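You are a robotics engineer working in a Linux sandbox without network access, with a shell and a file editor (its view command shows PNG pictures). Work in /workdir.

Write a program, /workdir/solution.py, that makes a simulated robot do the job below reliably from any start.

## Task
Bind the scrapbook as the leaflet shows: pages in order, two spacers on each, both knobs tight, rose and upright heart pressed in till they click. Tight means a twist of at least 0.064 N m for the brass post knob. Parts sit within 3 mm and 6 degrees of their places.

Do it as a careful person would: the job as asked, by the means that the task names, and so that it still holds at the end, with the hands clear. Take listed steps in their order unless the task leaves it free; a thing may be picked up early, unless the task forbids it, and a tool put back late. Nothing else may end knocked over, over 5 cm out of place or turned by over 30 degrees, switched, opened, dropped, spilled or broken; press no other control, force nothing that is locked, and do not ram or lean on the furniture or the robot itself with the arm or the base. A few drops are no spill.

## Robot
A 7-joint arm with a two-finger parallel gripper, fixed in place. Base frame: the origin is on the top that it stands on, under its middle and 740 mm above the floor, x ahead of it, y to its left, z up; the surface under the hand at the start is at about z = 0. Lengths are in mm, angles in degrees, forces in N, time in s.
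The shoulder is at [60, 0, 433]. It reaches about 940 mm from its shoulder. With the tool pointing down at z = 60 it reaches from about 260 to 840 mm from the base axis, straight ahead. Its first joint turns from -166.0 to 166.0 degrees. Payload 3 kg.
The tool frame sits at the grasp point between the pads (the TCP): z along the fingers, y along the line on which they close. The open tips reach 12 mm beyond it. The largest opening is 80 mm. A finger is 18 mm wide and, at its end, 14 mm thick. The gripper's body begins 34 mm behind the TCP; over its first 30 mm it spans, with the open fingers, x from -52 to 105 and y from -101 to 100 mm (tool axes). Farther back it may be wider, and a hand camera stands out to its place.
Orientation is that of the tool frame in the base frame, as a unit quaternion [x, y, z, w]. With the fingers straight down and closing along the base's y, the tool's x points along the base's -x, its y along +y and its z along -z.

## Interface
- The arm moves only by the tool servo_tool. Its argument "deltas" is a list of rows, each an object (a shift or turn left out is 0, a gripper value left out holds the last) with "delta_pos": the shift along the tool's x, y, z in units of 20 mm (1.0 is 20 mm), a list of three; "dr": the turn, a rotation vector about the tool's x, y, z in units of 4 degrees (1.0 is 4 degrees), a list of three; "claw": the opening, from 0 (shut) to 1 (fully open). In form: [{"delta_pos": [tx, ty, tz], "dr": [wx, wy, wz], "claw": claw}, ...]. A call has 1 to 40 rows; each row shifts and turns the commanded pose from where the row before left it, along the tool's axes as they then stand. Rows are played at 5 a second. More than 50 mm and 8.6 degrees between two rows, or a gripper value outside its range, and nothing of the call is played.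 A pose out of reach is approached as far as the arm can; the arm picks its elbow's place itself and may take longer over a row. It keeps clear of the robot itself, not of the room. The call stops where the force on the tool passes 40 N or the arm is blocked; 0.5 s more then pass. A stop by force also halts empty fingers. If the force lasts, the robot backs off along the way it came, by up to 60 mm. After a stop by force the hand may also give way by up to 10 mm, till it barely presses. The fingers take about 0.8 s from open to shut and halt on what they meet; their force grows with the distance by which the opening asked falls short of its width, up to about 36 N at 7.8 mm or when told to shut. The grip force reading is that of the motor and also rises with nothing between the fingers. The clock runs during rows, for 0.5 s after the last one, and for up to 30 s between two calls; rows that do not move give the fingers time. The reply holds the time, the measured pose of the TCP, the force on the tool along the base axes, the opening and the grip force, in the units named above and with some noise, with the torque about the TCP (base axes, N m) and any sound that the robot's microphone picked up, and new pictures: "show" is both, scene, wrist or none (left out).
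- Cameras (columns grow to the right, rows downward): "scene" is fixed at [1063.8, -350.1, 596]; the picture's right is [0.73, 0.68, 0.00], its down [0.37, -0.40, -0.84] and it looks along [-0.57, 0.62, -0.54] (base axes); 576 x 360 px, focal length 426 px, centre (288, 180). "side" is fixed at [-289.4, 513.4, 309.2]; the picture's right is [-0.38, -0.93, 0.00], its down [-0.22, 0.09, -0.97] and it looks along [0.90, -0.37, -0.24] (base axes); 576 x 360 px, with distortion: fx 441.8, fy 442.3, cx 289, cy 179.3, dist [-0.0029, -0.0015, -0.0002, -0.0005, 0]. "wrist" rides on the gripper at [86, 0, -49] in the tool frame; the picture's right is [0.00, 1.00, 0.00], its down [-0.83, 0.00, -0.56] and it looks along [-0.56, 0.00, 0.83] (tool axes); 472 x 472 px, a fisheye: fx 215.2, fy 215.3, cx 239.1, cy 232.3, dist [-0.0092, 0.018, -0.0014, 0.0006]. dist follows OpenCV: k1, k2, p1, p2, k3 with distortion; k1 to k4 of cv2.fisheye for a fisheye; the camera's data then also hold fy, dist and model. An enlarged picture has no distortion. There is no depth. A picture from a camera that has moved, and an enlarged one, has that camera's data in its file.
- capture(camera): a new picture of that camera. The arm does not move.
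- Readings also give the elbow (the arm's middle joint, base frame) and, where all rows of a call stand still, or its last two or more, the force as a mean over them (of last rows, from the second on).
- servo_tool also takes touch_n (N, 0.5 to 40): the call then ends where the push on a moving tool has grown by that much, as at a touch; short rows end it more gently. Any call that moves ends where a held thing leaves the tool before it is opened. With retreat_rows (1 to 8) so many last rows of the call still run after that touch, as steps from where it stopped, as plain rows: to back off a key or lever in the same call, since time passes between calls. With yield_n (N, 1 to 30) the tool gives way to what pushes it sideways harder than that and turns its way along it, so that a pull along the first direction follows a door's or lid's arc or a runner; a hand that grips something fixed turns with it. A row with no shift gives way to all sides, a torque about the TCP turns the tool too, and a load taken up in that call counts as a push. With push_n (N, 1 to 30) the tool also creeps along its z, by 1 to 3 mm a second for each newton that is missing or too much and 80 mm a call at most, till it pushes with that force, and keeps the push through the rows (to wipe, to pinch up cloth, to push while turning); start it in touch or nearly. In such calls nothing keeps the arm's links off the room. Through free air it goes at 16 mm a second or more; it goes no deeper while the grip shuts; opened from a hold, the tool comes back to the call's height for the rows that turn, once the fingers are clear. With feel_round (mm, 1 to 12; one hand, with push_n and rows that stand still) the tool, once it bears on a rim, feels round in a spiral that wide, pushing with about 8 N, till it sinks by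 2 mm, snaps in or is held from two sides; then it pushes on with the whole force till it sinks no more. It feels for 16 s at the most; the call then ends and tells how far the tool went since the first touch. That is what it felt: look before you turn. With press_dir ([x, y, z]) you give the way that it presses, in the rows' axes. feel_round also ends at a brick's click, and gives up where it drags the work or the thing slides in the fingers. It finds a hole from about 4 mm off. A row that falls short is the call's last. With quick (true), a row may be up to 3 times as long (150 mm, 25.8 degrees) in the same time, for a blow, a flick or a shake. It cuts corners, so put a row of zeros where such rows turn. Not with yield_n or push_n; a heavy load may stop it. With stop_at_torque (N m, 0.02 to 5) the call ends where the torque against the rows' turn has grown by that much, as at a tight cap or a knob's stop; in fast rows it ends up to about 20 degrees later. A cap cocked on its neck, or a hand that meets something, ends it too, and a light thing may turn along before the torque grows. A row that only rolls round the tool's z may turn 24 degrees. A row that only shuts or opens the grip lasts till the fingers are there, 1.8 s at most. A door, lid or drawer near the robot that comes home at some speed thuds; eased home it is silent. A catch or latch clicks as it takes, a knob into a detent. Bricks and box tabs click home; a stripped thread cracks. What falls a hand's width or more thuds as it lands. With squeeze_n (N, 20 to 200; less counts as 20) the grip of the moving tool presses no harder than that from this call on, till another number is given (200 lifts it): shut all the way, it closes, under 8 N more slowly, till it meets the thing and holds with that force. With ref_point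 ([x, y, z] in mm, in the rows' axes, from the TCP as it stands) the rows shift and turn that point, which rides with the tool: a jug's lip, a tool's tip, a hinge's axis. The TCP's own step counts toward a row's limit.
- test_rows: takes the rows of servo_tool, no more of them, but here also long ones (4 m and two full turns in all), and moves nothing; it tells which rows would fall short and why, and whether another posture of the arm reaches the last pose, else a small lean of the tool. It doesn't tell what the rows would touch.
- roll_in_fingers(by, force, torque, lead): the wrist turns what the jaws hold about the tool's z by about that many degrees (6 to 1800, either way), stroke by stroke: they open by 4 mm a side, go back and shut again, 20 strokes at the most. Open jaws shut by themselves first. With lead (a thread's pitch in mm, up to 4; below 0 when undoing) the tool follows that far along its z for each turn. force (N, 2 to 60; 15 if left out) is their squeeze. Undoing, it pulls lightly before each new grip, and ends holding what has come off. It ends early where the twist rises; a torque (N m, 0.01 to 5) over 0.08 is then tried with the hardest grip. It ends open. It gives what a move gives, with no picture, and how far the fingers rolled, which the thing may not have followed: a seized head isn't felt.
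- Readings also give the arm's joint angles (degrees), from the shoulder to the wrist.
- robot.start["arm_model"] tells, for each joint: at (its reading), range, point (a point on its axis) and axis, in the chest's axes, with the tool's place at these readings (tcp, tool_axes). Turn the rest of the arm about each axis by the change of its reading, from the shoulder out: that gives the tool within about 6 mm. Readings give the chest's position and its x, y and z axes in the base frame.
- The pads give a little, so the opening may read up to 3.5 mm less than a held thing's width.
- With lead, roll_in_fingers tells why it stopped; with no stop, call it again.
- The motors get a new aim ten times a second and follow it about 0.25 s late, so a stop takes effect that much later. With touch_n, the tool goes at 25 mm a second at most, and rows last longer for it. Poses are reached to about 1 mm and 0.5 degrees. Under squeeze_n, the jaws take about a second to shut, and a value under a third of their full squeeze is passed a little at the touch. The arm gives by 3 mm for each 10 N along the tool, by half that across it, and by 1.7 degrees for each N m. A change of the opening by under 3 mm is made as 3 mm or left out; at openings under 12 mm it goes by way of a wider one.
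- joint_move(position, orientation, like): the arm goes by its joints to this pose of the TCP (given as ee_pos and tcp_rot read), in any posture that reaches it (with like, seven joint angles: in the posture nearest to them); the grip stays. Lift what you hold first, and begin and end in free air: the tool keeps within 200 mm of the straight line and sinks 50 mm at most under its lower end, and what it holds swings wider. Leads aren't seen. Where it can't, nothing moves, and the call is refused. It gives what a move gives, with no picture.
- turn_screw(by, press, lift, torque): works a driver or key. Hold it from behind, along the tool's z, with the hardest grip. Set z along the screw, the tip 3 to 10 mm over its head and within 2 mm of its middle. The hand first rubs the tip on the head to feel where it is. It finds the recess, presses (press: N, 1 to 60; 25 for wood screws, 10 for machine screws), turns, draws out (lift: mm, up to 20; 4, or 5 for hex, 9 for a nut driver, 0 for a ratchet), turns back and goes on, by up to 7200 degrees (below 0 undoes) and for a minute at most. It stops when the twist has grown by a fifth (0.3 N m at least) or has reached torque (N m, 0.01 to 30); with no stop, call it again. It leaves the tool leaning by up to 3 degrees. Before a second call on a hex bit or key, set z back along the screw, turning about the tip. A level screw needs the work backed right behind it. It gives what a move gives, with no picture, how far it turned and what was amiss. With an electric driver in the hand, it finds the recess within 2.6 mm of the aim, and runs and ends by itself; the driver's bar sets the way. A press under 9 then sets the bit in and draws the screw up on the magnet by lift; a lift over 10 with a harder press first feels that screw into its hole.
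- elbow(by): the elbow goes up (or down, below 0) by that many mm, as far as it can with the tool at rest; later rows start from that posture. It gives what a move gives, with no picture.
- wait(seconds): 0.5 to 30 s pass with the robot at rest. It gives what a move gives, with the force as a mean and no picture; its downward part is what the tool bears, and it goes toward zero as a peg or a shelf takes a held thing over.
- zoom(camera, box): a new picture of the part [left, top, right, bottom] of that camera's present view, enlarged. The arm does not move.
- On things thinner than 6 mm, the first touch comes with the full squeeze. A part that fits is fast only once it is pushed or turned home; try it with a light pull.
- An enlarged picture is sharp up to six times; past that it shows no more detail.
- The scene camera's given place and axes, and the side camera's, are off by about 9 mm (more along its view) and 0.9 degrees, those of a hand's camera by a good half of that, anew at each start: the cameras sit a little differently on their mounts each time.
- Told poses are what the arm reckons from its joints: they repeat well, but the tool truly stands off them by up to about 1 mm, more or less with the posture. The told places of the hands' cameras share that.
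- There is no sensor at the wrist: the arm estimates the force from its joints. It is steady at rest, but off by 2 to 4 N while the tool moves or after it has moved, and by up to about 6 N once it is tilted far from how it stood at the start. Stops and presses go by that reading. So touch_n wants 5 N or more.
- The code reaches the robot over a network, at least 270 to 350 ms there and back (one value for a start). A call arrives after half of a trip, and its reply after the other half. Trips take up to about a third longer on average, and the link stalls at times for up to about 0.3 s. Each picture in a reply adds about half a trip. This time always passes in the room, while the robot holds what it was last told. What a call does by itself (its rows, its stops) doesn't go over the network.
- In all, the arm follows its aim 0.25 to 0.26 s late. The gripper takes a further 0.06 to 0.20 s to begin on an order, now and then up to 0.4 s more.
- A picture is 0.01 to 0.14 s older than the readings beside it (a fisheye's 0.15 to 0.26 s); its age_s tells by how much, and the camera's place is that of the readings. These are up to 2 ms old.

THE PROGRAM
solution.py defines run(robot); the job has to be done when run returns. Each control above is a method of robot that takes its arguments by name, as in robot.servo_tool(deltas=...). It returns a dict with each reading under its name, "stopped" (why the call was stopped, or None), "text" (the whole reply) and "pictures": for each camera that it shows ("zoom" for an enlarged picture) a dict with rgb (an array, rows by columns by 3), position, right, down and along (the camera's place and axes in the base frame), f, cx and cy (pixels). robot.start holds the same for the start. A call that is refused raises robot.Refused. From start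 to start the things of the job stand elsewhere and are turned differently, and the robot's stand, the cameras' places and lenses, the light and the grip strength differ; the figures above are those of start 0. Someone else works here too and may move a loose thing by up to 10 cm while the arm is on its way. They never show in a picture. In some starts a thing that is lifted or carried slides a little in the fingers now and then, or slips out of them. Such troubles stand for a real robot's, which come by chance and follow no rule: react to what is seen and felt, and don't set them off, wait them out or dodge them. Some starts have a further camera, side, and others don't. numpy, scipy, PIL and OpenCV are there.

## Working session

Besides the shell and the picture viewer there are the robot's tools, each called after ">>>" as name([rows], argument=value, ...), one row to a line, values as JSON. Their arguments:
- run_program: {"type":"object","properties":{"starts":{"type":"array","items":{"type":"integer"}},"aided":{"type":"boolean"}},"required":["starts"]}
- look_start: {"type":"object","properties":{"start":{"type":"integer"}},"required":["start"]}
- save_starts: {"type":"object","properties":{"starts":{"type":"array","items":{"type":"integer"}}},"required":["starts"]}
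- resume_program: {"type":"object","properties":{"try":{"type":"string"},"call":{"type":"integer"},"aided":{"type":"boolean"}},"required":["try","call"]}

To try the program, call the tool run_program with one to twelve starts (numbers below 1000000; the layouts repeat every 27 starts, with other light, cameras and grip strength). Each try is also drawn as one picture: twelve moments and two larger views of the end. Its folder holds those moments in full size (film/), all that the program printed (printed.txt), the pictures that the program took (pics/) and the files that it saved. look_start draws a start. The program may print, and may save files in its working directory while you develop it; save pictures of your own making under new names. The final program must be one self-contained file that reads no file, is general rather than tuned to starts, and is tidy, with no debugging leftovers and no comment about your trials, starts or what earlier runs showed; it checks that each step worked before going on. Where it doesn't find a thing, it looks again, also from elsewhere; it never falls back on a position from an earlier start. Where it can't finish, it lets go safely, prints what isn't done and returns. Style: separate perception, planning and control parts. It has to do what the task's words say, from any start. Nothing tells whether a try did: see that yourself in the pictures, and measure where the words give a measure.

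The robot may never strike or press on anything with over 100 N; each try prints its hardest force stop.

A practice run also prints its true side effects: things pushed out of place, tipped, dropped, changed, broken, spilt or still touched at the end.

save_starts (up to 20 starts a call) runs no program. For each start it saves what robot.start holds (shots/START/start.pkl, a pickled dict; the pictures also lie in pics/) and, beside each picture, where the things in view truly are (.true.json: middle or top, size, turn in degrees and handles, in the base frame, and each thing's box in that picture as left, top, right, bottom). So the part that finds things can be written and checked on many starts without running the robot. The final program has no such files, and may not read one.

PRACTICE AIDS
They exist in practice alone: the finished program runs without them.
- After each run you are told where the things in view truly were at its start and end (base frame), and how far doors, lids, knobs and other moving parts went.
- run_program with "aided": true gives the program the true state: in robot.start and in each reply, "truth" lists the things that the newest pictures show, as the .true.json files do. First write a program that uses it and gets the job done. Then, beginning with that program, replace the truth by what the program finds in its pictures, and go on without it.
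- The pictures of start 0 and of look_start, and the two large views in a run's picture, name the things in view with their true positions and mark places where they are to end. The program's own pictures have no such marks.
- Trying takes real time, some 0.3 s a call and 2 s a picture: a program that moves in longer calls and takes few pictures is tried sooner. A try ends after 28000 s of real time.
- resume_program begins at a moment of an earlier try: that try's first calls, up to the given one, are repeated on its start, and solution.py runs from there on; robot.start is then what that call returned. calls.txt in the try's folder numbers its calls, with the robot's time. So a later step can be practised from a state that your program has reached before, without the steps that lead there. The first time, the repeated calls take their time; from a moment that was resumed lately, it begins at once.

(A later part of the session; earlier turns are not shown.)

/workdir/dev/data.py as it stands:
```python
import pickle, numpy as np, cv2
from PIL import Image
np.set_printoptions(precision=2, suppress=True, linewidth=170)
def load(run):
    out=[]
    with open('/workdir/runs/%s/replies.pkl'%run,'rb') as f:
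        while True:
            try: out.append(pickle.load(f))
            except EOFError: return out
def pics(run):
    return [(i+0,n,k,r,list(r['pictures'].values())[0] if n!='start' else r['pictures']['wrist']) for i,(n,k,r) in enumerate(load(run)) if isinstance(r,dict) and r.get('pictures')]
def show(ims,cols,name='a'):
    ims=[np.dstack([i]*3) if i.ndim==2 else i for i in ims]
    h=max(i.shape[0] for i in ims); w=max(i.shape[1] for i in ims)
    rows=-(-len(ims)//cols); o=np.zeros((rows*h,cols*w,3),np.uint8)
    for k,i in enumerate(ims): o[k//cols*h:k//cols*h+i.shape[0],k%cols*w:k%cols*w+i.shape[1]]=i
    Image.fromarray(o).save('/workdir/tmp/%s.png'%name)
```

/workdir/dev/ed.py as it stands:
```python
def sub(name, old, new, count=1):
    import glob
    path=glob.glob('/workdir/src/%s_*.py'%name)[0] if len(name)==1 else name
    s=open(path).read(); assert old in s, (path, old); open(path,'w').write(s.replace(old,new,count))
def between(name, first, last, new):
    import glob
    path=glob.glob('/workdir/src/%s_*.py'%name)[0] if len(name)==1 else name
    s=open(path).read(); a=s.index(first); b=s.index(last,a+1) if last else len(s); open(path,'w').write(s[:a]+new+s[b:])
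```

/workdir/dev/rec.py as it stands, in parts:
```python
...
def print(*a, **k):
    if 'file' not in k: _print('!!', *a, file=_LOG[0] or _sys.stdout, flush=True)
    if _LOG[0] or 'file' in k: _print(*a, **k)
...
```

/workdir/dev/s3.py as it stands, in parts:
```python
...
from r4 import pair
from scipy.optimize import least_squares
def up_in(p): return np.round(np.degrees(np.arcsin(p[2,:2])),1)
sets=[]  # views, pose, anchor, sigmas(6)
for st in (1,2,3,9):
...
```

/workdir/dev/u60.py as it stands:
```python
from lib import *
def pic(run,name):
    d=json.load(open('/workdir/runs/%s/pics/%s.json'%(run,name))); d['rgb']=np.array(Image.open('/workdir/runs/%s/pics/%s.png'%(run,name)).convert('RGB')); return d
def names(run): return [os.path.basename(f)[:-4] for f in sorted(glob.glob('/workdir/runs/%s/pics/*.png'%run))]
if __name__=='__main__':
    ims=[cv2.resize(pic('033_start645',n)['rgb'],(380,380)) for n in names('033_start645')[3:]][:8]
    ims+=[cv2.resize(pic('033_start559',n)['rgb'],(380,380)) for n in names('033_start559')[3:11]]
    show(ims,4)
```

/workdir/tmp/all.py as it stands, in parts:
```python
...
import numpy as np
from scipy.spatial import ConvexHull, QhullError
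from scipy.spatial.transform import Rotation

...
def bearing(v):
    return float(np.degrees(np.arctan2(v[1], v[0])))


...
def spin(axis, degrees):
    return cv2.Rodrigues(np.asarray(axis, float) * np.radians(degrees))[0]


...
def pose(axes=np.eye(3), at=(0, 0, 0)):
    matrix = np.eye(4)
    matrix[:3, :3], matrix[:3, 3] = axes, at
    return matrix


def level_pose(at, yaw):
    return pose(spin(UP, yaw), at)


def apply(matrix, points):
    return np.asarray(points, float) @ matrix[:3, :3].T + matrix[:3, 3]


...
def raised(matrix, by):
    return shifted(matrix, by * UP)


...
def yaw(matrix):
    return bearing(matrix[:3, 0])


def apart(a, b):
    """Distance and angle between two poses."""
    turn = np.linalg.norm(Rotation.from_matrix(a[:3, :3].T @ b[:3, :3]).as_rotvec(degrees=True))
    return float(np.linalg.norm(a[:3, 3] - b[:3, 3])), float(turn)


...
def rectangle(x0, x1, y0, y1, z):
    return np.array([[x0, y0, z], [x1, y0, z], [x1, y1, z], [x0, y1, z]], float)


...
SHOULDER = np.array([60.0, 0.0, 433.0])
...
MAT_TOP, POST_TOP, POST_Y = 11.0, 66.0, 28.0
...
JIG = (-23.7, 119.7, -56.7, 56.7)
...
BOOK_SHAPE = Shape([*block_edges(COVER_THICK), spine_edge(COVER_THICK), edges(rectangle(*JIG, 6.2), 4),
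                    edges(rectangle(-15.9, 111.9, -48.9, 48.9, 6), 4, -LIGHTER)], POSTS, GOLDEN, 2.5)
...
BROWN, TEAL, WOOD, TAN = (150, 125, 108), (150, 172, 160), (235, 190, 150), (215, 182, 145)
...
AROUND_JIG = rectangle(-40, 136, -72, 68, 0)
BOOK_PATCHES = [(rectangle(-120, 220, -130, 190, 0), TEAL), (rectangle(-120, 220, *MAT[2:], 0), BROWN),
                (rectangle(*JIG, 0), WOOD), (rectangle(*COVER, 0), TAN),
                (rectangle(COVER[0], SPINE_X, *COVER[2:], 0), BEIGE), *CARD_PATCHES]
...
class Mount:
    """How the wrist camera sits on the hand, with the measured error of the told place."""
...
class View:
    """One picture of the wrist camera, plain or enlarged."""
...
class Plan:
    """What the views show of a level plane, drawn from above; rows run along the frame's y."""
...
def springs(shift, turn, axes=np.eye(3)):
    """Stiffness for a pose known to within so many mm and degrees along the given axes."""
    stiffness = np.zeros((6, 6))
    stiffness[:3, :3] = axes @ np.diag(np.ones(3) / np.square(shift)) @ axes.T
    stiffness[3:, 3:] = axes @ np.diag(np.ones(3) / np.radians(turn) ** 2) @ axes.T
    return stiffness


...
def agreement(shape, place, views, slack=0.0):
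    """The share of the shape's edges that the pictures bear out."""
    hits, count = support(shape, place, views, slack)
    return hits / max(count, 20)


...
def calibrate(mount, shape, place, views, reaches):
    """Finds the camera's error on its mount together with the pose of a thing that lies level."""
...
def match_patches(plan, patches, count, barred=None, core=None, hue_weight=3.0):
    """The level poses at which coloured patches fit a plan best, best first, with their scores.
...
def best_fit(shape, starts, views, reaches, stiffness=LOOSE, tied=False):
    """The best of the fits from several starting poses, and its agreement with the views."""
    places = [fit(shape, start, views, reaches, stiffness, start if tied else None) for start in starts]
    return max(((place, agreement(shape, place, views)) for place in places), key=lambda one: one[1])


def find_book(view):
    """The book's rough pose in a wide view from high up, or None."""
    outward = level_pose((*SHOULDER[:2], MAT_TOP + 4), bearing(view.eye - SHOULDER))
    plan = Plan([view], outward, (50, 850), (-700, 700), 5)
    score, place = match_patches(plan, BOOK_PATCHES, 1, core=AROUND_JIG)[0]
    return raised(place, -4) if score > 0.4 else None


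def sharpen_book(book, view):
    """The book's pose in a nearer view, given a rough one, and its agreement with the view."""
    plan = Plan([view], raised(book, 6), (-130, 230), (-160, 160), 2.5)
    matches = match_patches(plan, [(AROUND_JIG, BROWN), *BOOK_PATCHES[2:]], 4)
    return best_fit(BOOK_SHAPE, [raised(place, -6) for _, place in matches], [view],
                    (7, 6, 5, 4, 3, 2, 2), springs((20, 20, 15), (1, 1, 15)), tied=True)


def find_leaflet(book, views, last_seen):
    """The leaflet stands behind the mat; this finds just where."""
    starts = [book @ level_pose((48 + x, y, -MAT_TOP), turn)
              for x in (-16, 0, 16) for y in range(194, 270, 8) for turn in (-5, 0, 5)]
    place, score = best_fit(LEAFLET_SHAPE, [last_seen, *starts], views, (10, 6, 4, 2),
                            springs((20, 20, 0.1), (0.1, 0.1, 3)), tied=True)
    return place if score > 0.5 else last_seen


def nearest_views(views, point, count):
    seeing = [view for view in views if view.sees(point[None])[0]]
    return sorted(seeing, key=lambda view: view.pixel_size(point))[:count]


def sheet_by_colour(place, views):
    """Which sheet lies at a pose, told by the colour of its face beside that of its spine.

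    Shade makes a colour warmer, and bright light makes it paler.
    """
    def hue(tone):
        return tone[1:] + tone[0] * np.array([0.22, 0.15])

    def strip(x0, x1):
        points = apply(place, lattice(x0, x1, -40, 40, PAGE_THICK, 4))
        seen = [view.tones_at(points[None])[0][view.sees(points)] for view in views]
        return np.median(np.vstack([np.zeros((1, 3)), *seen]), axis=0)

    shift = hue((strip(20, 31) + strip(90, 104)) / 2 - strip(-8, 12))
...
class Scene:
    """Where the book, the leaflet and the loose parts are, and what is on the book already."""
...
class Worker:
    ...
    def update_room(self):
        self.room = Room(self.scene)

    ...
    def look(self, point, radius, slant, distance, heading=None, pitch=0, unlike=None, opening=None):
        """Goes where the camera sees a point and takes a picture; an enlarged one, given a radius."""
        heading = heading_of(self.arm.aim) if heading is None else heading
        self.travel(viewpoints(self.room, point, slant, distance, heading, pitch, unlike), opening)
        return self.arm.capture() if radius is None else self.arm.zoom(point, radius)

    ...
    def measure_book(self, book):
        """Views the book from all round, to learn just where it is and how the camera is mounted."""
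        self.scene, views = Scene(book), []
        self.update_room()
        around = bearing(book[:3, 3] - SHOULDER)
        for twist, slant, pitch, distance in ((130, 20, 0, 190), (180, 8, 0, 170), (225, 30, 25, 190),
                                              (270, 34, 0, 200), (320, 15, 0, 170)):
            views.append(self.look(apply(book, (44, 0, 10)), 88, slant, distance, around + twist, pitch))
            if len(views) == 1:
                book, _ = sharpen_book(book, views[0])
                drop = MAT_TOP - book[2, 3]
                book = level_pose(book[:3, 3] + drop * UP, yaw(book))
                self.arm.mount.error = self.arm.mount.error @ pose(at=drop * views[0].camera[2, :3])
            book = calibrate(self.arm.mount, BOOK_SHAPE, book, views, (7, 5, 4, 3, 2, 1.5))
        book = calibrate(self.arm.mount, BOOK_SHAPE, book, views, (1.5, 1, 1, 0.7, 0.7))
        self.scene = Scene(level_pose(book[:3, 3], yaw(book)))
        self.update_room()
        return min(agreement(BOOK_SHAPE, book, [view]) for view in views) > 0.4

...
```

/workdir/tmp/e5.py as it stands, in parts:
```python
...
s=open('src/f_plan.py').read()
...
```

```bash
cd /workdir/dev; cp -r ../src ../tmp/src_v1; cat > p10.py <<'EOF'
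from ed import *
sub('a','''from scipy.spatial import ConvexHull, QhullError
''','''from scipy.optimize import least_squares
from scipy.spatial import ConvexHull, QhullError
''')
between('e','def sharpen_book(','def find_leaflet(','''def sharpen_book(book, view):
    """The book's pose in a nearer view, given a rough one, and its agreement with the view."""
    plan = Plan([view], raised(book, 6), (-130, 230), (-160, 160), 2.5)
    matches = match_patches(plan, [(AROUND_JIG, BROWN), *BOOK_PATCHES[2:]], 4)
    return best_fit(BOOK_SHAPE, [book] + [raised(place, -6) for _, place in matches], [view],
                    (7, 6, 5, 4, 3, 2, 2), springs((20, 20, 15), (1, 1, 15)), tied=True)


Sighting = namedtuple('Sighting', 'view place score')  # the place is in the camera's frame


def sight_book(book, view):
    place, score = sharpen_book(book, view)
    return Sighting(view, np.linalg.inv(view.camera) @ place, score)


def reconcile(mount, sightings):
    """Roughly finds the camera's error that brings sightings of the book together, and its pose."""
    best = max(sightings, key=lambda one: one.score)
    clear = [one for one in sightings if one.score > 0.8 * best.score]
    start, corners = best.view.camera @ best.place, rectangle(*JIG, 0)

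    def take(values):
        mount.error = pose(spin(values[6:], 1), values[3:6])
        return level_pose((*values[:2], MAT_TOP), values[2])

    def misfit(values):
        book = take(values)
        gaps = [apply(one.view.camera @ one.place, corners) - apply(book, corners) for one in clear]
        return np.r_[np.ravel(gaps), values[3:6] / 8, values[6:]]

    return take(least_squares(misfit, [*start[:2, 3], yaw(start), *np.zeros(6)], loss='soft_l1').x)


''')
between('h','        self.scene, views = Scene(book), []','        self.scene = Scene(level_pose(book[:3, 3], yaw(book)))','''        self.scene, sightings = Scene(book), []
        self.update_room()
        around = bearing(book[:3, 3] - SHOULDER)
        for twist, slant, pitch, distance in ((130, 20, 0, 190), (180, 8, 0, 170), (225, 30, 25, 190),
                                              (270, 34, 0, 200), (320, 15, 0, 170)):
            view = self.look(apply(book, (44, 0, 10)), 88, slant, distance, around + twist, pitch)
            sightings.append(sight_book(book, view))
            book = reconcile(self.arm.mount, sightings)
        views = [one.view for one in sightings]
        book = calibrate(self.arm.mount, BOOK_SHAPE, book, views, (3, 2, 2, 1.5, 1.5, 1, 1, 0.7, 0.7))
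''')
EOF
python p10.py
cat > u64.py <<'EOF'
from u60 import *
import multiprocessing as mp
S=pickle.load(open('/workdir/tmp/seqs.pkl','rb'))
def one(job):
    run,N,last=job
    m=Mount(pic(run,'000_wrist')); V=[View(pic(run,n),m,80) for n in N]
    book=find_book(V[0])
    if book is None: return run+' none'
    book,score=sharpen_book(book,V[1]); sg=[]
    for v in V[2:]:
        sg.append(sight_book(book,v)); book=reconcile(m,sg)
    b0,e0=book,m.error.copy()
    book=calibrate(m,BOOK_SHAPE,book,V[2:],(3,2,2,1.5,1.5,1,1,.7,.7))
    ref=''
    if glob.glob('/workdir/runs/%s/state_*.pkl'%run):
        fs=sorted(glob.glob('/workdir/runs/%s/state_*.pkl'%run),key=lambda f:int(f.split('_')[-1][:-4])); d=pickle.load(open(fs[0],'rb'))
        ref='vs old: book %.2f %.2f err %.2f %.2f'%(*apart(d['book'],book),*apart(d['error'],m.error))
    return '%-13s %.2f sg %s coarse %.1f %.1f err %s final %s %s'%(run,score,' '.join('%.2f'%s.score for s in sg),apart(b0,book)[0],apart(e0,m.error)[0],np.round(m.error[:3,3],1),' '.join('%.2f'%agreement(BOOK_SHAPE,book,[v]) for v in V[2:]),ref)
jobs=[(run,N,i==len(q)-1) for run,q in S for i,N in enumerate(q[:3])]
with mp.Pool(2) as p:
    for r in p.imap(one,jobs): print(r,flush=True)
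EOF
time python u64.py
```

```text
033_start617  0.79 sg 0.86 0.88 0.86 0.85 0.85 coarse 0.3 0.4 err [-3.4 -3.8  3.7] final 0.86 0.87 0.80 0.84 0.85 
033_start589  0.84 sg 0.88 0.90 0.88 0.86 0.88 coarse 0.1 0.3 err [ -0.9   0.1 -13.5] final 0.84 0.89 0.84 0.85 0.86 
033_start559  0.82 sg 0.88 0.82 0.84 0.87 0.85 coarse 0.2 0.3 err [ 3.3  4.  16.1] final 0.87 0.78 0.81 0.84 0.84 
033_start559  0.78 sg 0.86 0.80 0.84 0.86 0.85 coarse 0.1 0.3 err [ 3.6  4.  15.9] final 0.85 0.77 0.81 0.83 0.84 
033_start559  0.69 sg 0.89 0.80 0.84 0.86 0.85 coarse 0.1 0.1 err [ 3.4  4.3 16.1] final 0.89 0.78 0.82 0.84 0.84 
033_start530  0.85 sg 0.88 0.81 0.86 0.87 0.87 coarse 0.1 0.1 err [ 2.6 -2.6 12.5] final 0.86 0.79 0.85 0.85 0.87 
033_start501  0.85 sg 0.89 0.91 0.88 0.84 0.91 coarse 0.1 0.2 err [3.  2.9 9.7] final 0.88 0.91 0.87 0.81 0.91 
033_start472  0.84 sg 0.88 0.89 0.87 0.88 0.88 coarse 0.0 0.2 err [0.8 0.3 3.6] final 0.83 0.86 0.83 0.85 0.87 
033_start443  0.78 sg 0.88 0.88 0.85 0.87 0.85 coarse 0.1 0.2 err [ 1.8 -1.3 -1.6] final 0.86 0.88 0.80 0.85 0.85 
033_start413  0.83 sg 0.90 0.88 0.88 0.83 0.91 coarse 0.1 0.1 err [ 1.7 -0.5 -0.4] final 0.88 0.88 0.88 0.82 0.90 
033_start384  0.79 sg 0.86 0.88 0.87 0.84 0.87 coarse 0.0 0.3 err [-5.6 -2.2  4.6] final 0.85 0.87 0.86 0.82 0.86 
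033_start353  0.85 sg 0.89 0.92 0.89 0.84 0.91 coarse 0.2 0.3 err [4.7 5.2 1. ] final 0.88 0.92 0.88 0.81 0.91 
033_start324  0.81 sg 0.89 0.89 0.86 0.87 0.87 coarse 0.1 0.1 err [ 1.4  5.  -4.9] final 0.88 0.86 0.83 0.85 0.86 
032_start295  0.81 sg 0.88 0.90 0.87 0.86 0.88 coarse 0.1 0.2 err [ 1.   0.8 -7.1] final 0.86 0.90 0.79 0.84 0.87 vs old: book 0.12 0.01 err 0.12 0.01
032_start291  0.76 sg 0.85 0.89 0.86 0.83 0.86 coarse 0.1 0.2 err [-2.5  1.9 -1.9] final 0.83 0.85 0.84 0.79 0.85 vs old: book 0.04 0.01 err 0.04 0.00
032_start280  0.82 sg 0.89 0.89 0.87 0.87 0.86 coarse 0.1 0.2 err [ 1.2 -0.7 -2.4] final 0.89 0.88 0.86 0.80 0.85 vs old: book 0.07 0.02 err 0.07 0.00
032_start142  0.78 sg 0.87 0.88 0.85 0.87 0.87 coarse 0.0 0.1 err [-0.8  6.1  5.8] final 0.87 0.88 0.84 0.86 0.87 vs old: book 0.33 0.06 err 0.32 0.07
032_start142  0.86 sg 0.88 0.87 0.85 0.87 0.86 coarse 0.2 0.2 err [-0.8  6.1  5.6] final 0.84 0.85 0.83 0.84 0.86 vs old: book 0.14 0.01 err 0.15 0.01
030_start181  0.82 sg 0.87 0.89 0.88 0.87 0.87 coarse 0.0 0.4 err [ 0.8 -2.4 -3.6] final 0.81 0.88 0.85 0.84 0.86 vs old: book 0.05 0.01 err 0.05 0.00
030_start140  0.80 sg 0.89 0.90 0.87 0.83 0.90 coarse 0.1 0.1 err [-3.   3.7  5.6] final 0.86 0.88 0.87 0.81 0.90 vs old: book 0.08 0.01 err 0.07 0.00
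030_start139  0.82 sg 0.88 0.89 0.88 0.87 0.87 coarse 0.1 0.1 err [-1.1  0.4  2.1] final 0.88 0.88 0.84 0.81 0.85 vs old: book 0.17 0.01 err 0.17 0.01
028_start161  0.80 sg 0.87 0.89 0.85 0.85 0.86 coarse 0.2 0.1 err [-0.3  0.3  0.5] final 0.82 0.88 0.79 0.85 0.85 vs old: book 0.14 0.02 err 0.14 0.01
028_start160  0.83 sg 0.88 0.90 0.86 0.85 0.87 coarse 0.3 0.3 err [4.  1.3 7.3] final 0.87 0.89 0.77 0.84 0.86 vs old: book 0.37 0.03 err 0.36 0.02
028_start154  0.81 sg 0.88 0.88 0.86 0.87 0.85 coarse 0.1 0.1 err [-2.5  1.2  1.9] final 0.86 0.87 0.84 0.84 0.84 vs old: book 0.04 0.01 err 0.05 0.00
028_start136  0.79 sg 0.87 0.89 0.86 0.85 0.86 coarse 0.1 0.2 err [-0.1  2.   2.8] final 0.87 0.88 0.85 0.82 0.86 vs old: book 0.08 0.01 err 0.08 0.01
027_start133  0.78 sg 0.83 0.88 0.84 0.81 0.85 coarse 0.0 0.5 err [ 3.6 -0.4 -5.6] final 0.80 0.87 0.83 0.79 0.84 vs old: book 0.02 0.01 err 0.02 0.00
027_start132  0.80 sg 0.88 0.89 0.85 0.87 0.87 coarse 0.2 0.2 err [-9.6  0.8  3.6] final 0.87 0.87 0.82 0.85 0.85 vs old: book 0.20 0.01 err 0.19 0.02
027_start131  0.83 sg 0.88 0.90 0.87 0.85 0.88 coarse 0.0 0.2 err [ 5.7 -1.  -1. ] final 0.87 0.90 0.82 0.80 0.87 vs old: book 0.02 0.02 err 0.02 0.00
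027_start130  0.79 sg 0.88 0.90 0.86 0.86 0.86 coarse 0.1 0.2 err [-1.2  3.3 -5. ] final 0.84 0.87 0.79 0.85 0.85 vs old: book 0.01 0.02 err 0.01 0.00
027_start129  0.82 sg 0.87 0.90 0.87 0.82 0.87 coarse 0.1 0.1 err [ 0.9 -3.6 -5.6] final 0.86 0.89 0.83 0.81 0.86 vs old: book 0.05 0.03 err 0.05 0.00
027_start126  0.82 sg 0.88 0.88 0.86 0.86 0.86 coarse 0.1 0.2 err [-1.6 -2.7  5.1] final 0.87 0.88 0.84 0.86 0.86 vs old: book 0.04 0.01 err 0.04 0.00
027_start121  0.78 sg 0.84 0.87 0.85 0.84 0.85 coarse 0.2 0.1 err [-3.1 -3.4 -3. ] final 0.83 0.87 0.84 0.77 0.85 vs old: book 0.09 0.01 err 0.09 0.01
027_start118  0.77 sg 0.85 0.87 0.85 0.83 0.85 coarse 0.1 0.4 err [ 0.9 -3.7  5.5] final 0.83 0.85 0.83 0.80 0.85 vs old: book 0.03 0.01 err 0.03 0.00
027_start114  0.81 sg 0.88 0.90 0.86 0.85 0.87 coarse 0.1 0.5 err [ 2.3  0.2 -2.6] final 0.78 0.89 0.62 0.84 0.85 vs old: book 0.04 0.02 err 0.04 0.01
027_start113  0.85 sg 0.89 0.91 0.89 0.84 0.91 coarse 0.1 0.3 err [ 2.  -2.5 -7. ] final 0.86 0.91 0.82 0.81 0.91 vs old: book 0.11 0.00 err 0.11 0.01
027_start112  0.79 sg 0.88 0.89 0.86 0.86 0.86 coarse 0.1 0.3 err [-1.4 -0.1 -6.8] final 0.86 0.88 0.86 0.84 0.86 vs old: book 0.14 0.01 err 0.14 0.01
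027_start110  0.85 sg 0.89 0.90 0.87 0.82 0.91 coarse 0.2 0.1 err [-0.2  3.6 -7.7] final 0.87 0.89 0.85 0.80 0.90 vs old: book 0.09 0.00 err 0.08 0.00
026_start26   0.79 sg 0.87 0.89 0.85 0.84 0.86 coarse 0.0 0.2 err [ 3.5 -2.6  4.7] final 0.85 0.88 0.82 0.82 0.85 
026_start24   0.78 sg 0.87 0.89 0.89 0.85 0.87 coarse 0.1 0.2 err [-3.4 -5.4  0.2] final 0.85 0.88 0.88 0.84 0.86 vs old: book 0.14 0.01 err 0.14 0.01
026_start23   0.76 sg 0.87 0.89 0.86 0.85 0.86 coarse 0.1 0.3 err [-4.6  2.  -3.6] final 0.86 0.88 0.85 0.79 0.84 vs old: book 0.13 0.00 err 0.12 0.01
025_start64   0.86 sg 0.88 0.89 0.88 0.86 0.87 coarse 0.1 0.2 err [-2.9  0.8  0.9] final 0.86 0.79 0.85 0.83 0.86 vs old: book 0.18 0.03 err 0.17 0.03
025_start22   0.79 sg 0.42 0.90 0.87 0.85 0.88 coarse 0.2 0.3 err [ -7.3  -1.3 -10.4] final 0.84 0.85 0.85 0.81 0.87 vs old: book 0.11 0.04 err 0.31 0.04
025_start22   0.74 sg 0.89 0.89 0.88 0.86 0.87 coarse 0.1 0.1 err [ -7.4  -1.4 -10.6] final 0.88 0.89 0.88 0.85 0.87 vs old: book 0.06 0.02 err 0.05 0.00
025_start21   0.80 sg 0.88 0.90 0.88 0.85 0.88 coarse 0.1 0.4 err [-3.4 -5.  -1.9] final 0.86 0.89 0.86 0.76 0.84 vs old: book 0.05 0.03 err 0.05 0.00
025_start20   0.80 sg 0.86 0.89 0.88 0.85 0.87 coarse 0.1 0.3 err [ 2.2 -4.3 -8.9] final 0.85 0.88 0.85 0.84 0.86 vs old: book 0.12 0.01 err 0.12 0.00
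024_start40   0.84 sg 0.87 0.89 0.88 0.88 0.87 coarse 0.1 0.2 err [-4.  -1.1 -3. ] final 0.83 0.83 0.84 0.85 0.85 vs old: book 0.18 0.02 err 0.17 0.02
024_start38   0.88 sg 0.88 0.89 0.88 0.87 0.87 coarse 0.0 0.1 err [ 1.4 -3.3  3.7] final 0.83 0.88 0.88 0.84 0.86 vs old: book 0.05 0.02 err 0.05 0.00
024_start37   0.86 sg 0.88 0.90 0.87 0.86 0.87 coarse 0.1 0.3 err [-0.3 -1.6 -2.4] final 0.86 0.88 0.85 0.84 0.86 vs old: book 0.17 0.04 err 0.17 0.02
024_start35   0.80 sg 0.90 0.92 0.88 0.84 0.91 coarse 0.1 0.4 err [5.  2.5 0.4] final 0.90 0.92 0.85 0.75 0.90 vs old: book 0.19 0.02 err 0.18 0.01
023_start17   0.88 sg 0.89 0.89 0.87 0.87 0.88 coarse 0.1 0.3 err [1.1 1.7 2.6] final 0.85 0.87 0.86 0.83 0.86 vs old: book 0.08 0.03 err 0.08 0.00
023_start13   0.79 sg 0.87 0.89 0.86 0.86 0.86 coarse 0.1 0.3 err [  2.4   4.5 -11.1] final 0.86 0.88 0.82 0.81 0.84 vs old: book 0.03 0.00 err 0.03 0.00
023_start11   0.80 sg 0.88 0.88 0.86 0.87 0.86 coarse 0.0 0.3 err [-1.1  2.6  7.4] final 0.85 0.86 0.82 0.86 0.85 vs old: book 0.06 0.01 err 0.06 0.00
023_start10   0.78 sg 0.89 0.89 0.86 0.88 0.86 coarse 0.2 0.2 err [2.9 1.1 7.8] final 0.87 0.88 0.84 0.87 0.86 vs old: book 0.17 0.02 err 0.17 0.01
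022_start19   0.82 sg 0.84 0.86 0.84 0.83 0.85 coarse 0.2 0.3 err [-0.8 -2.8  3.7] final 0.83 0.86 0.80 0.80 0.83 vs old: book 0.22 0.02 err 0.21 0.01
022_start12   0.80 sg 0.88 0.90 0.88 0.83 0.91 coarse 0.1 0.4 err [ 2.4 -1.7  3.1] final 0.88 0.90 0.87 0.76 0.90 vs old: book 0.12 0.01 err 0.11 0.01
real	3m23.378s
user	6m39.054s
sys	0m1.012s
```

```bash
cd /workdir/dev; cat > u65.py <<'EOF'
from u60 import *
run='033_start645'
N=names(run); print(N)
ims=[pic(run,'000_wrist')['rgb']]+[cv2.resize(pic(run,n)['rgb'],(472,472)) for n in N[3:8]]
show(ims,3)
print(json.load(open('/workdir/runs/%s/pics/000_wrist.json'%run)))
EOF
python u65.py; grep -n "def show" -A12 data.py; cat ../runs/033_start645/calls.txt | head -50; cat ../runs/033_start645/printed.txt
```

```text
['000_scene', '000_side', '000_wrist', '004_wrist', '009_wrist', '014_wrist', '020_wrist', '025_wrist', '030_wrist', '036_wrist', '037_zoom', '042_wrist']
{'position': [428.1, 42.6, 348.6], 'right': [0.0014, 1.0, -0.0005], 'down': [0.8276, -0.0009, 0.5613], 'along': [0.5613, -0.0012, -0.8277], 'f': 215.2, 'cx': 239.1, 'cy': 232.3, 'fy': 215.3, 'dist': [-0.0092, 0.018, -0.0014, 0.0006], 'model': 'fisheye', 'age_s': 0.205}
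12:def show(ims,cols,name='a'):
13-    ims=[np.dstack([i]*3) if i.ndim==2 else i for i in ims]
14-    h=max(i.shape[0] for i in ims); w=max(i.shape[1] for i in ims)
15-    rows=-(-len(ims)//cols); o=np.zeros((rows*h,cols*w,3),np.uint8)
16-    for k,i in enumerate(ims): o[k//cols*h:k//cols*h+i.shape[0],k%cols*w:k%cols*w+i.shape[1]]=i
17-    Image.fromarray(o).save('/workdir/tmp/%s.png'%name)
1 2.0 s servo_tool
2 2.3 s test_rows
3 4.3 s servo_tool
4 4.7 s capture
5 9.8 s servo_tool
6 10.1 s test_rows
7 12.7 s servo_tool
8 13.0 s capture
9 18.0 s servo_tool
10 18.4 s test_rows
11 22.4 s servo_tool
12 22.7 s capture
13 27.6 s servo_tool
14 28.1 s test_rows
15 32.8 s servo_tool
16 33.1 s capture
17 38.1 s servo_tool
18 38.4 s test_rows
19 41.9 s servo_tool
20 42.1 s capture
21 46.9 s servo_tool
22 47.2 s test_rows
23 49.7 s servo_tool
24 50.0 s capture
25 54.2 s servo_tool
26 54.5 s test_rows
27 59.9 s servo_tool
28 60.2 s capture
29 63.0 s zoom
30 65.8 s servo_tool
31 66.1 s test_rows
32 69.6 s servo_tool
33 70.0 s capture
34 74.8 s servo_tool
35 76.4 s servo_tool
Stopped: the book was not found. Not done: pink page, upper spacer on the pink page, lower spacer on the pink page, green page, upper spacer on the green page, lower spacer on the green page, yellow page, upper spacer on the yellow page, lower spacer on the yellow page, blue page, upper spacer on the blue page, lower spacer on the blue page, front cover, upper knob, lower knob, heart, rose.
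```

View /workdir/tmp/a.png

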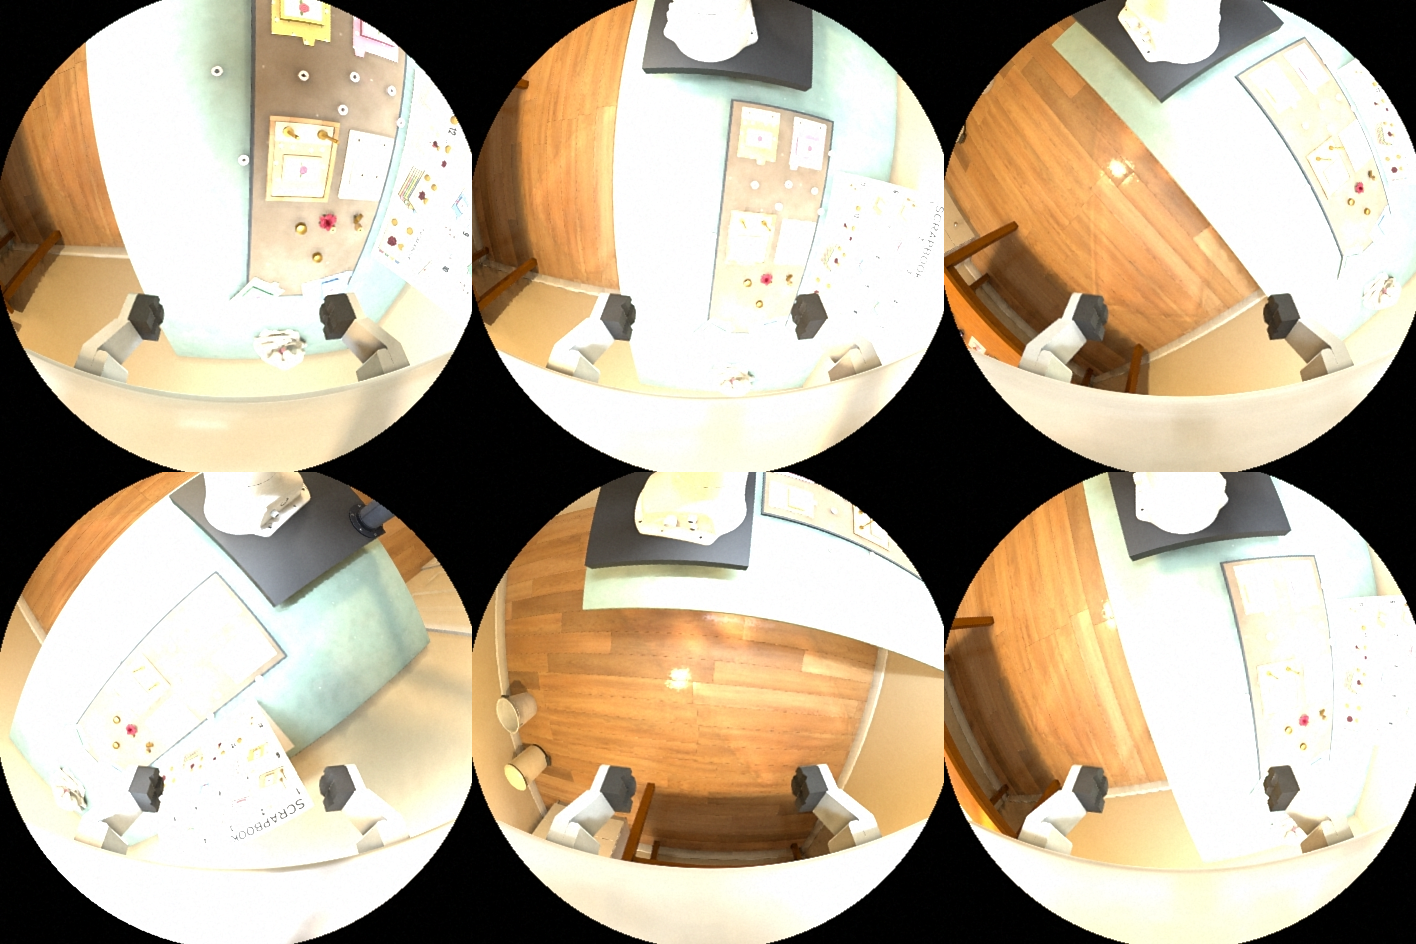

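```bash
cd /workdir/runs; for s in 443 472 530 617 501; do echo "== $s"; cat 033_start$s/printed.txt; grep -v -E "^[0-9]+ [0-9.]+ s (servo_tool|test_rows|zoom|capture|roll_in_fingers)$" 033_start$s/calls.txt | head -20; wc -l 033_start$s/calls.txt; done
```

```text
== 443
front cover: a front cover is not where it was
The scrapbook is bound.
38 68.4 s joint_move
864 033_start443/calls.txt
== 472
front cover: the fingers did not close on the front cover
upper knob: the knob was not lifted
The scrapbook is bound.
852 033_start472/calls.txt
== 530
The scrapbook is bound.
767 033_start530/calls.txt
== 617
heart: the robot refused a call (32 is not a number from 1 to 30)
heart: the heart is not seen in its place
The scrapbook is bound.
818 033_start617/calls.txt
== 501
lower spacer on the blue page: stopped in row 7: the held thing left the tool; the commanded pose is now the measured one
The scrapbook is bound.
765 033_start501/calls.txt
```

```bash
cd /workdir; cat src/f_plan.py
```

```text
# ======================================================================================
# Planning
# ======================================================================================

def wrist_of(hand):
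    return hand[:3, 3] - 210 * hand[:3, 2] - SHOULDER


def twist_of(hand):
    """How far the hand is turned on the wrist; near 47 and 407 the last joint is at its end."""
    return (heading_of(hand) - bearing(wrist_of(hand)) - 47) % 360 + 47


def strain(hand):
    """0 for a pose that the arm takes with ease, 1 at the limit of what it can do."""
    wrist, fingers, twist = wrist_of(hand), hand[:3, 2], twist_of(hand)
    lengthwise = wrist @ fingers
    crosswise = np.sqrt(wrist @ wrist - lengthwise ** 2) - WRIST_OFFSET
    reach = np.hypot(lengthwise, crosswise)
    forearm = np.arccos(min(1, (reach ** 2 + FOREARM ** 2 - UPPER_ARM ** 2) / (2 * FOREARM * reach)))
    bent_back = np.degrees(forearm - np.arctan2(crosswise, lengthwise))
    return max(0, (275 - reach) / 60, (reach - 680) / 39, (92 - twist) / 50, (twist - 362) / 50,
               (bent_back - 6) / 15)


def box_points(low, high, step):
    """Points on the front and the sides of a box in the tool's axes."""
    spans = [np.linspace(a, b, int(np.ceil((b - a) / step)) + 1) for a, b in zip(low, high)]
    points = np.stack(np.meshgrid(*spans), -1).reshape(-1, 3)
    return points[(points[:, 0] == low[0]) | (points[:, 0] == high[0]) | (points[:, 2] == high[2])]


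@functools.cache
def hand_points(narrow, wide, berth=2.5):
    """Points on the hand, with a berth round its body and the fingers anywhere between two openings."""
    fingers = [box_points(low, high, 3) for low, high in finger_boxes(narrow, wide)]
    body = [box_points(low - berth, high + berth, 5.5 if high[2] > -50 else 11)
            for low, high in BODY_BOXES]
    wrist = [ring(100, -150, 30), ring(140, -150, 40), ring(140, -250, 40)]
    return np.vstack([*fingers, *body, *wrist])


def carried_points(kind, hold):
    """Points on a held part, in the tool's axes."""
    underside = lattice(PAGE[0], 120, *COVER[2:], 0, 8) if kind.sheet else kind.points[:0]
    return apply(np.linalg.inv(hold), np.vstack([kind.points, underside]))


class Room:
    """A map of heights over the table, in cells of 1 mm, to keep the hand off all that is there."""

    CORNER, SIZE = np.array([-560, -380]), np.array([1220, 880])

    def __init__(self, scene):
        self.book, self.grown = scene.book, {}
        self.frame = pose(at=(*-self.CORNER, MAT_TOP)) @ np.linalg.inv(scene.book)
        self.heights = np.zeros(self.SIZE, np.float32)
        for solid in scene.solids():
            self.draw(apply(self.frame, solid))

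    def draw(self, solid):
        low = np.clip(np.floor(solid[:, :2].min(0)), 0, self.SIZE - 1).astype(int)
        high = np.clip(np.ceil(solid[:, :2].max(0)) + 1, low + 1, self.SIZE).astype(int)
        xs, ys = np.mgrid[low[0]:high[0], low[1]:high[1]] + 0.5
        top = np.full(xs.shape, np.inf)
        for a, b, c, d in ConvexHull(np.vstack([solid, solid * [1, 1, 0] - UP])).equations:
            if c > -0.5:
                top = np.minimum(top, -(a * xs + b * ys + d) / max(c, 1e-3))
        cells = self.heights[low[0]:high[0], low[1]:high[1]]
        np.maximum(cells, top, out=cells, casting='same_kind')

    def above(self, points, margin):
        """How high points are above whatever stands within a margin of them."""
        if margin not in self.grown:
            self.grown[margin] = cv2.dilate(self.heights, disc(margin))
        local = apply(self.frame, points)
        cells = np.clip(local[:, :2].astype(int), 0, self.SIZE - 1)
        return local[:, 2] - self.grown[margin][cells[:, 0], cells[:, 1]]

    def clearance(self, hand, points, margin):
        return float(self.above(apply(hand, points), margin).min())

    def in_sight(self, eye, point):
        return self.above(np.linspace(point + 22 * unit(eye - point), eye, 40), 3).min() > 0

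    def openness(self):
        return cv2.distanceTransform(np.uint8(self.heights < MAT_TOP + 32), cv2.DIST_L2, 5)

    def headroom(self, point):
        """How far a point is from all that is tall enough to meet the gripper's body."""
        return self.openness[tuple(apply(self.frame, point)[:2].astype(int))]

    def free_spots(self, radius):
        """Points on the mat or the table with nothing else within a radius."""
        grid = lattice(MAT[0], MAT[1], -220, MAT[3] - 60, 0, 22)
        cells = (grid[:, :2] - self.CORNER).astype(int)
        spots = []
        for level in (MAT_TOP, 0):
            even = np.uint8(np.abs(self.heights - level) < 0.5)
            free = cv2.distanceTransform(even, cv2.DIST_L2, 5)[cells[:, 0], cells[:, 1]] > radius
            spots += list(apply(self.book, grid[free] + (level - MAT_TOP) * UP))
        return spots


def swing(a, b):
    """Poses from a to b on an arc about the arm's base, the hand turning the way that it can."""
    turn = twist_of(b) - twist_of(a) + bearing(wrist_of(b)) - bearing(wrist_of(a))
    poses = line(a, b, 35, 8, turn)
    ends = [(level_distance(end[:2, 3], SHOULDER), bearing(end[:3, 3] - SHOULDER)) for end in (a, b)]
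    for step, (radius, around) in zip(poses, np.linspace(*ends, len(poses) + 1)[1:]):
        step[:2, 3] = (SHOULDER + radius * spin(UP, around)[:, 0])[:2]
    return poses


def free_height(room, hand, points):
    """The least height of the TCP at which the hand can move about freely where it is."""
    lowest = apply(hand, points)[:, 2].min() - MAT_TOP
    return hand[2, 3] - min(room.clearance(hand, points, 10) - 10, lowest - 36)


def route(room, start, goal, points):
    """Poses from start to goal: straight up, over whatever is in the way, and straight down."""
    height = max(free_height(room, step, points) for step in [start, *swing(start, goal)])
    top, over = (raised(end, max(0, height - end[2, 3])) for end in (start, goal))
    up = [*line(start, top, 40, 8), top] if top[2, 3] > start[2, 3] + 2 else []
    down = [over, *line(over, goal, 30, 8)] if over[2, 3] > goal[2, 3] + 2 else [goal]
    return up + swing(top, over) + down


def hover_over(room, hand, points, least):
    """The pose straight above, from which the hand can go elsewhere."""
    return raised(hand, max(least, free_height(room, hand, points) - hand[2, 3]))


def viewpoints(room, point, slant, distance, heading, pitch, unlike=None):
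    """Poses of the hand, best first, from which the camera sees a point.

    The point is to lie at about a distance from the camera, and at a slant to the fingers' way.
    Heading and pitch are wishes. The view is to differ from that of the eye named as unlike.
    """
    options = []
    for turn, lean, extra in itertools.product(range(-165, 181, 15), {pitch, *range(-30, 46, 15)},
                                               (0, 25, 60)):
        axes = hand_axes(heading + turn, lean)
        sight = CAMERA_ON_HAND[:3, 3] + (distance + extra) * spin(Y, -slant)[:, 2]
        hand = pose(axes, point - axes @ sight)
        cost = abs(turn) / 60 + abs(lean - pitch) / 15 + extra / 30
        options += [(cost + 4 * strain(hand), hand)] if strain(hand) < 0.9 else []
    points = hand_points(0, FULL_OPENING)
    for _, hand in sorted(options, key=lambda option: option[0]):
        eye = apply(hand, CAMERA_ON_HAND[:3, 3])
        if (free_height(room, hand, points) < hand[2, 3] + 1 and room.in_sight(eye, point)
                and (unlike is None or angle(eye - point, unlike - point) > 24)):
            yield hand


Hold = namedtuple('Hold', 'cost matrix width makeshift')  # the matrix: the hand in the part's frame
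Stance = namedtuple('Stance', 'cost hand')
Pick = namedtuple('Pick', 'cost hold grasp drop')
FINGER_GAP = 4
STEEPEST = -np.cos(np.radians(63))  # the upward part of the fingers' way when they lean the most


def width_across(kind, hold):
    return round(np.ptp((kind.solids[0] if kind.sheet else kind.points) @ hold[:3, 1]))


@functools.cache
def holds_for(kind):
    """Ways to hold a kind of part, the surest first."""
    holds = []
    pitches = {sign * size for sign in (-1, 1)
               for size in (0, 7, 14, 20, 25, 31, 37, 46, 55, 64, 73, 90)}
    pitches |= {pitch + 180 for pitch in pitches if kind is not SPACER}
    slides = (0, -9, 9, -17, 17) if kind.sheet else (0,)
    for (rank, heading), pitch in itertools.product(enumerate(kind.headings), pitches):
        axes = hand_axes(heading, pitch)
        across = (kind.solids[0] - kind.middle) @ axes[:, 1]
        for slide, aside, depth in itertools.product(slides, (0, -3, 3, -6, 6), kind.depths):
            pinch = kind.middle + slide * spin(UP, heading)[:, 0]
            hold = pose(axes, pinch - axes @ (aside, -(across.min() + across.max()) / 2, depth))
            over_face = apply(hold, [[-9, 0, TIP], [9, 0, TIP]])[:, 2].min() - kind.solids[0][:, 2].min()
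            if not kind.sheet or abs(pitch) < 40 and 0.9 < over_face < 2.7:
                cost = (abs(wrap(pitch)) / 22 + abs(slide) / 14 + abs(aside) / 5
                        + abs(depth - kind.depths[0]) / 1.5 + 2 * (rank // 2)
                        + max(0, -wrap(pitch)) / 30)  # the camera then sees the part edge on
                holds.append(Hold(cost, hold, round(np.ptp(across)), False))
    return sorted(holds, key=lambda hold: hold.cost)


def makeshift_holds(thing):
    """Ways to pinch a small part just as it lies, good enough to carry it to an open spot."""
    holds = []
    pitches = (*range(-16, 17, 4), 23, -23, 32, -32, 42)
    for heading, pitch in itertools.product(range(0, 360, 5), pitches):
        axes = hand_axes(heading, pitch)
        points = apply(thing.place, thing.kind.points) @ axes
        left, right = (points[across > across.max() - 0.7] for across in (-points[:, 1], points[:, 1]))
        span, (x, y, _) = right.mean(0) - left.mean(0), (left.mean(0) + right.mean(0)) / 2
        skew, depth = angle(span, Y), max(left[:, 2].min(), right[:, 2].min())
        for aside, overlap in itertools.product((0, -2, 2, -4, 4, -6, 6), (5.5, 4, 2.5)):
            if skew < 26 and abs(aside) + abs(span[0]) / 2 < 8:
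                hand = pose(axes, axes @ (x + aside, y, depth + overlap - TIP))
                cost = skew / 8 + abs(span[0]) + abs(pitch) / 22 + abs(aside) / 3 + (5.5 - overlap) / 1.5
                holds.append(Hold(cost, np.linalg.inv(thing.place) @ hand,
                                  round(np.ptp(points[:, 1])), True))
    return sorted(holds, key=lambda hold: hold.cost)


def alike(kind, place):
    """The poses that count as the same for a part; for a round one, its y axis is level in the first."""
    if not kind.round:
        return [place]
    if kind is SPACER and tilt(place) > 90:
        place = place @ FLIPPED
    uphill = bearing(place[2, :2]) if tilt(place) > 3 else 0
    places = [place @ pose(spin(UP, uphill + turn)) for turn in range(0, 360, 15)]
    return places + [one @ FLIPPED for one in places if kind is SPACER and tilt(place) > 65]


def stances(room, hands, width, now, rise=0.0, berth=2.5, cant=0.26):
    """Those poses of the hand that are free and in reach, best first.

    The hand may stay higher by the rise. The cant limits how far off level the fingers close.
    """
    points, found = hand_points(width, min(width + 2 * FINGER_GAP, FULL_OPENING), berth), []
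    for hand in hands:
        if abs(hand[2, 1]) > cant or hand[2, 2] > STEEPEST:
            continue
        effort = max(strain(hand), strain(raised(hand, 50)))
        lift = max(0.0, 0.4 - room.clearance(hand, points, 1)) if effort < 1 else np.inf
        if lift <= rise:
            hand = raised(hand, lift)
            crowding = sum(room.clearance(hand, points, margin) < 0 for margin in (2, 4, 7))
            turning = abs(twist_of(hand) - twist_of(now)) / 200
            cost = 3 * effort + 0.7 * crowding + lift / 8 + turning + abs(hand[2, 1])
            found.append(Stance(cost, hand))
    return sorted(found, key=lambda stance: stance.cost)


def seat_stances(room, kind, hold, seat, now, spare=0.0):
    """Where the hand may let go of a part that it puts in its seat, best first.

    A small part may be let go a little above its seat; the spare is kept back from that.
    """
    hands = [place @ hold for place in alike(kind, seat)]
    if kind is KNOB:
        if np.linalg.norm(hold[:2, 3]) > 1.5 or angle(hold[:3, 2], -UP) > 4:  # it would not spin true
            return []
        return stances(room, [hand for hand in hands if 140 < twist_of(hand) < 320], 25, now)
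    to_post_top = POST_TOP - apply(np.linalg.inv(room.book), seat[:3, 3])[2]
    rise = 0 if kind.sheet else (min(24, to_post_top - 6) if kind is SPACER else 5.0) - spare
    return stances(room, hands, width_across(kind, hold), now, rise)


def usual_axes(kind, hold):
    """How a held part is best let go: the usual way up, as far as both fingers can stay level."""
    closing = kind.usual @ hold[:3, 1]
    return turn_between(closing, closing * [1, 1, 0]) @ kind.usual


def shortfall(kind, hold):
    """By about how many degrees the hand, low over the table, fails to turn a part the usual way up."""
    hand = usual_axes(kind, hold) @ hold[:3, :3]
    pitch = np.clip(wrap(bearing((-hand[2, 2], hand[2, 0])) - 15) + 15, -25, 55)
    return angle(hold[:3, :3] @ hand_axes(0, pitch)[2], kind.usual[2])


def rest_stances(room, kind, hold, now):
    """Where the hand may put a part down so that it comes to lie the usual way, best first."""
    spots = room.free_spots(92 if kind.sheet else 42) or room.free_spots(82 if kind.sheet else 25)
    spots.sort(key=lambda spot: abs(level_distance(spot, now[:3, 3]) - 110) + 10 * (MAT_TOP - spot[2])
               + 1.5 * awkwardness(spot) + 12 * max(0, 115 - room.headroom(spot)))
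    turns = (0, 180) if kind.sheet else range(0, 360, 30)
    far_off = shortfall(kind, hold) > 30  # it has to be tipped over an edge, so each degree counts
    rise, weight = (11.0, 0.3) if far_off else (4.0, 0.07)
    usual, found = usual_axes(kind, hold), []
    for rest in sorted(range(-176, 177, 4 if far_off else 8), key=abs):
        tipped = usual @ spin(hold[:3, 1], rest)
        if found and weight * abs(rest) > min(stance.cost for stance in found):
            break
        if (tipped @ hold[:3, 2])[2] > STEEPEST:
            continue
        low = -(kind.points - kind.middle) @ (UP if kind.sheet else tipped[2])  # a sheet swings flat
        hands = []
        for spot, turn in itertools.product(spots[:30:5], turns):
            axes = spin(UP, yaw(room.book) + turn) @ tipped
            hands.append(pose(axes, spot + low.max() * UP - axes @ kind.middle) @ hold)
        found += [Stance(cost + weight * abs(rest), hand)
                  for cost, hand in stances(room, hands, width_across(kind, hold), now, rise)]
    return sorted(found, key=lambda stance: stance.cost)


def varied(options, poses_of):
    """Leaves out each option whose poses are much like those of an earlier one."""
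    given = []
    for option in options:
        poses = poses_of(option)
        if not any(all(within(a, b, 25, 10) for a, b in zip(poses, old)) for old in given):
            given.append(poses)
            yield option


def with_rests(room, kind, picks):
    """The picks, best first, each with some places to put the part down."""
    for pick in varied(sorted(picks, key=lambda pick: pick.cost), lambda pick: [pick.grasp]):
        rests = varied(rest_stances(room, kind, pick.hold.matrix, pick.grasp), lambda rest: rest[1:])
        yield from (pick._replace(drop=rest.hand) for rest in itertools.islice(rests, 3))


def picks_by_cost(room, thing, seat, now):
    """Ways to pick a part up, best first: for its seat, or else to put it down in a better way."""
    places, direct, indirect = alike(thing.kind, thing.place), [], []
    for hold in holds_for(thing.kind):
        direct.sort(key=lambda pick: pick.cost)
        while direct and direct[0].cost < hold.cost + 0.6:
            yield direct.pop(0)
        hands = [place @ hold.matrix for place in places]
        grasps = stances(room, hands, hold.width, now, cant=0.65 if thing.kind.sheet else 0.26)[:3]
        sure = grasps and angle(hold.matrix[:3, 2], -UP) < (40 if thing.kind in CHARMS else 57)
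        drops = seat_stances(room, thing.kind, hold.matrix, seat, grasps[0].hand, 1.0) if sure else []
        for cost, hand in grasps:
            direct += [Pick(hold.cost + cost + drop.cost, hold, hand, drop.hand) for drop in drops[:2]]
            if not drops:
                unturned = 0.3 * shortfall(thing.kind, hold.matrix)
                indirect.append(Pick(hold.cost + cost + unturned, hold, hand, None))
    yield from sorted(direct, key=lambda pick: pick.cost)
    yield from with_rests(room, thing.kind, indirect)
    holds = [] if thing.kind.sheet else makeshift_holds(thing)
    for berth in (2.5, 0.5):
        picks = (Pick(hold.cost + cost, hold, hand, None) for hold in holds
                 for cost, hand in stances(room, [thing.place @ hold.matrix], hold.width, now, 0, berth))
        yield from with_rests(room, thing.kind, itertools.islice(picks, 300))


def plan_picks(room, thing, seat, now):
    """The best ways to pick a part up that really differ."""
    picks = varied(picks_by_cost(room, thing, seat, now), lambda pick: [pick.grasp, pick.drop])
    return itertools.islice(picks, 40)


def plan_drags(room, thing, now):
    """Ways to draw a sheet into easier reach under the shut fingers: their pose on it, and the shift."""
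    face, drags = thing.kind.solids[0][:, 2].min(), []
    footprint = apply(thing.place, lattice(PAGE[0], 120, *COVER[2:], 0, 8))
    spots = apply(thing.place, [(10, 0, face), *((60, y, face + BLOCK_THICK) for y in (-16, 0, 16))])
    ways = [length * way for length in (90, 55) for way in ring(1, 0, 18)]
    for spot, way in itertools.product(spots, ways):
        gain = awkwardness(thing.middle) - awkwardness(thing.middle + way)
        swept = np.vstack([footprint + share * way for share in (0.2, 0.4, 0.6, 0.8, 1)])
        swept[:, 2] = spot[2] - room.above(spot[None], 1)[0]
        if gain > 25 and room.above(swept, 3).min() > -1:
            drags.append((-gain / 20 - (spot - thing.middle) @ unit(way) / 30, spot, way))
    for _, spot, way in sorted(drags, key=lambda drag: drag[0])[:12]:
        leans = [hand_axes(turn, pitch) for turn in range(0, 360, 20) for pitch in (0, -12, -22, 15, 30)]
        hands = [pose(axes, spot - axes @ (9 * -np.sign(axes[2, 0].round(2)), 0, TIP)) for axes in leans]
        hands = [hand for hand in hands if all(
            room.clearance(shifted(hand, share * way + 1.5 * UP), hand_points(0, 0), 6) > 0
            for share in np.linspace(0, 1, 10))]
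        for _, hand in stances(room, hands, 0, now)[:2]:
            yield hand, way


def awkwardness(point):
    """How far a point lies outside the ring in which the arm works with ease."""
    return max(0.0, abs(level_distance(point, SHOULDER) - 480) - 60)
```

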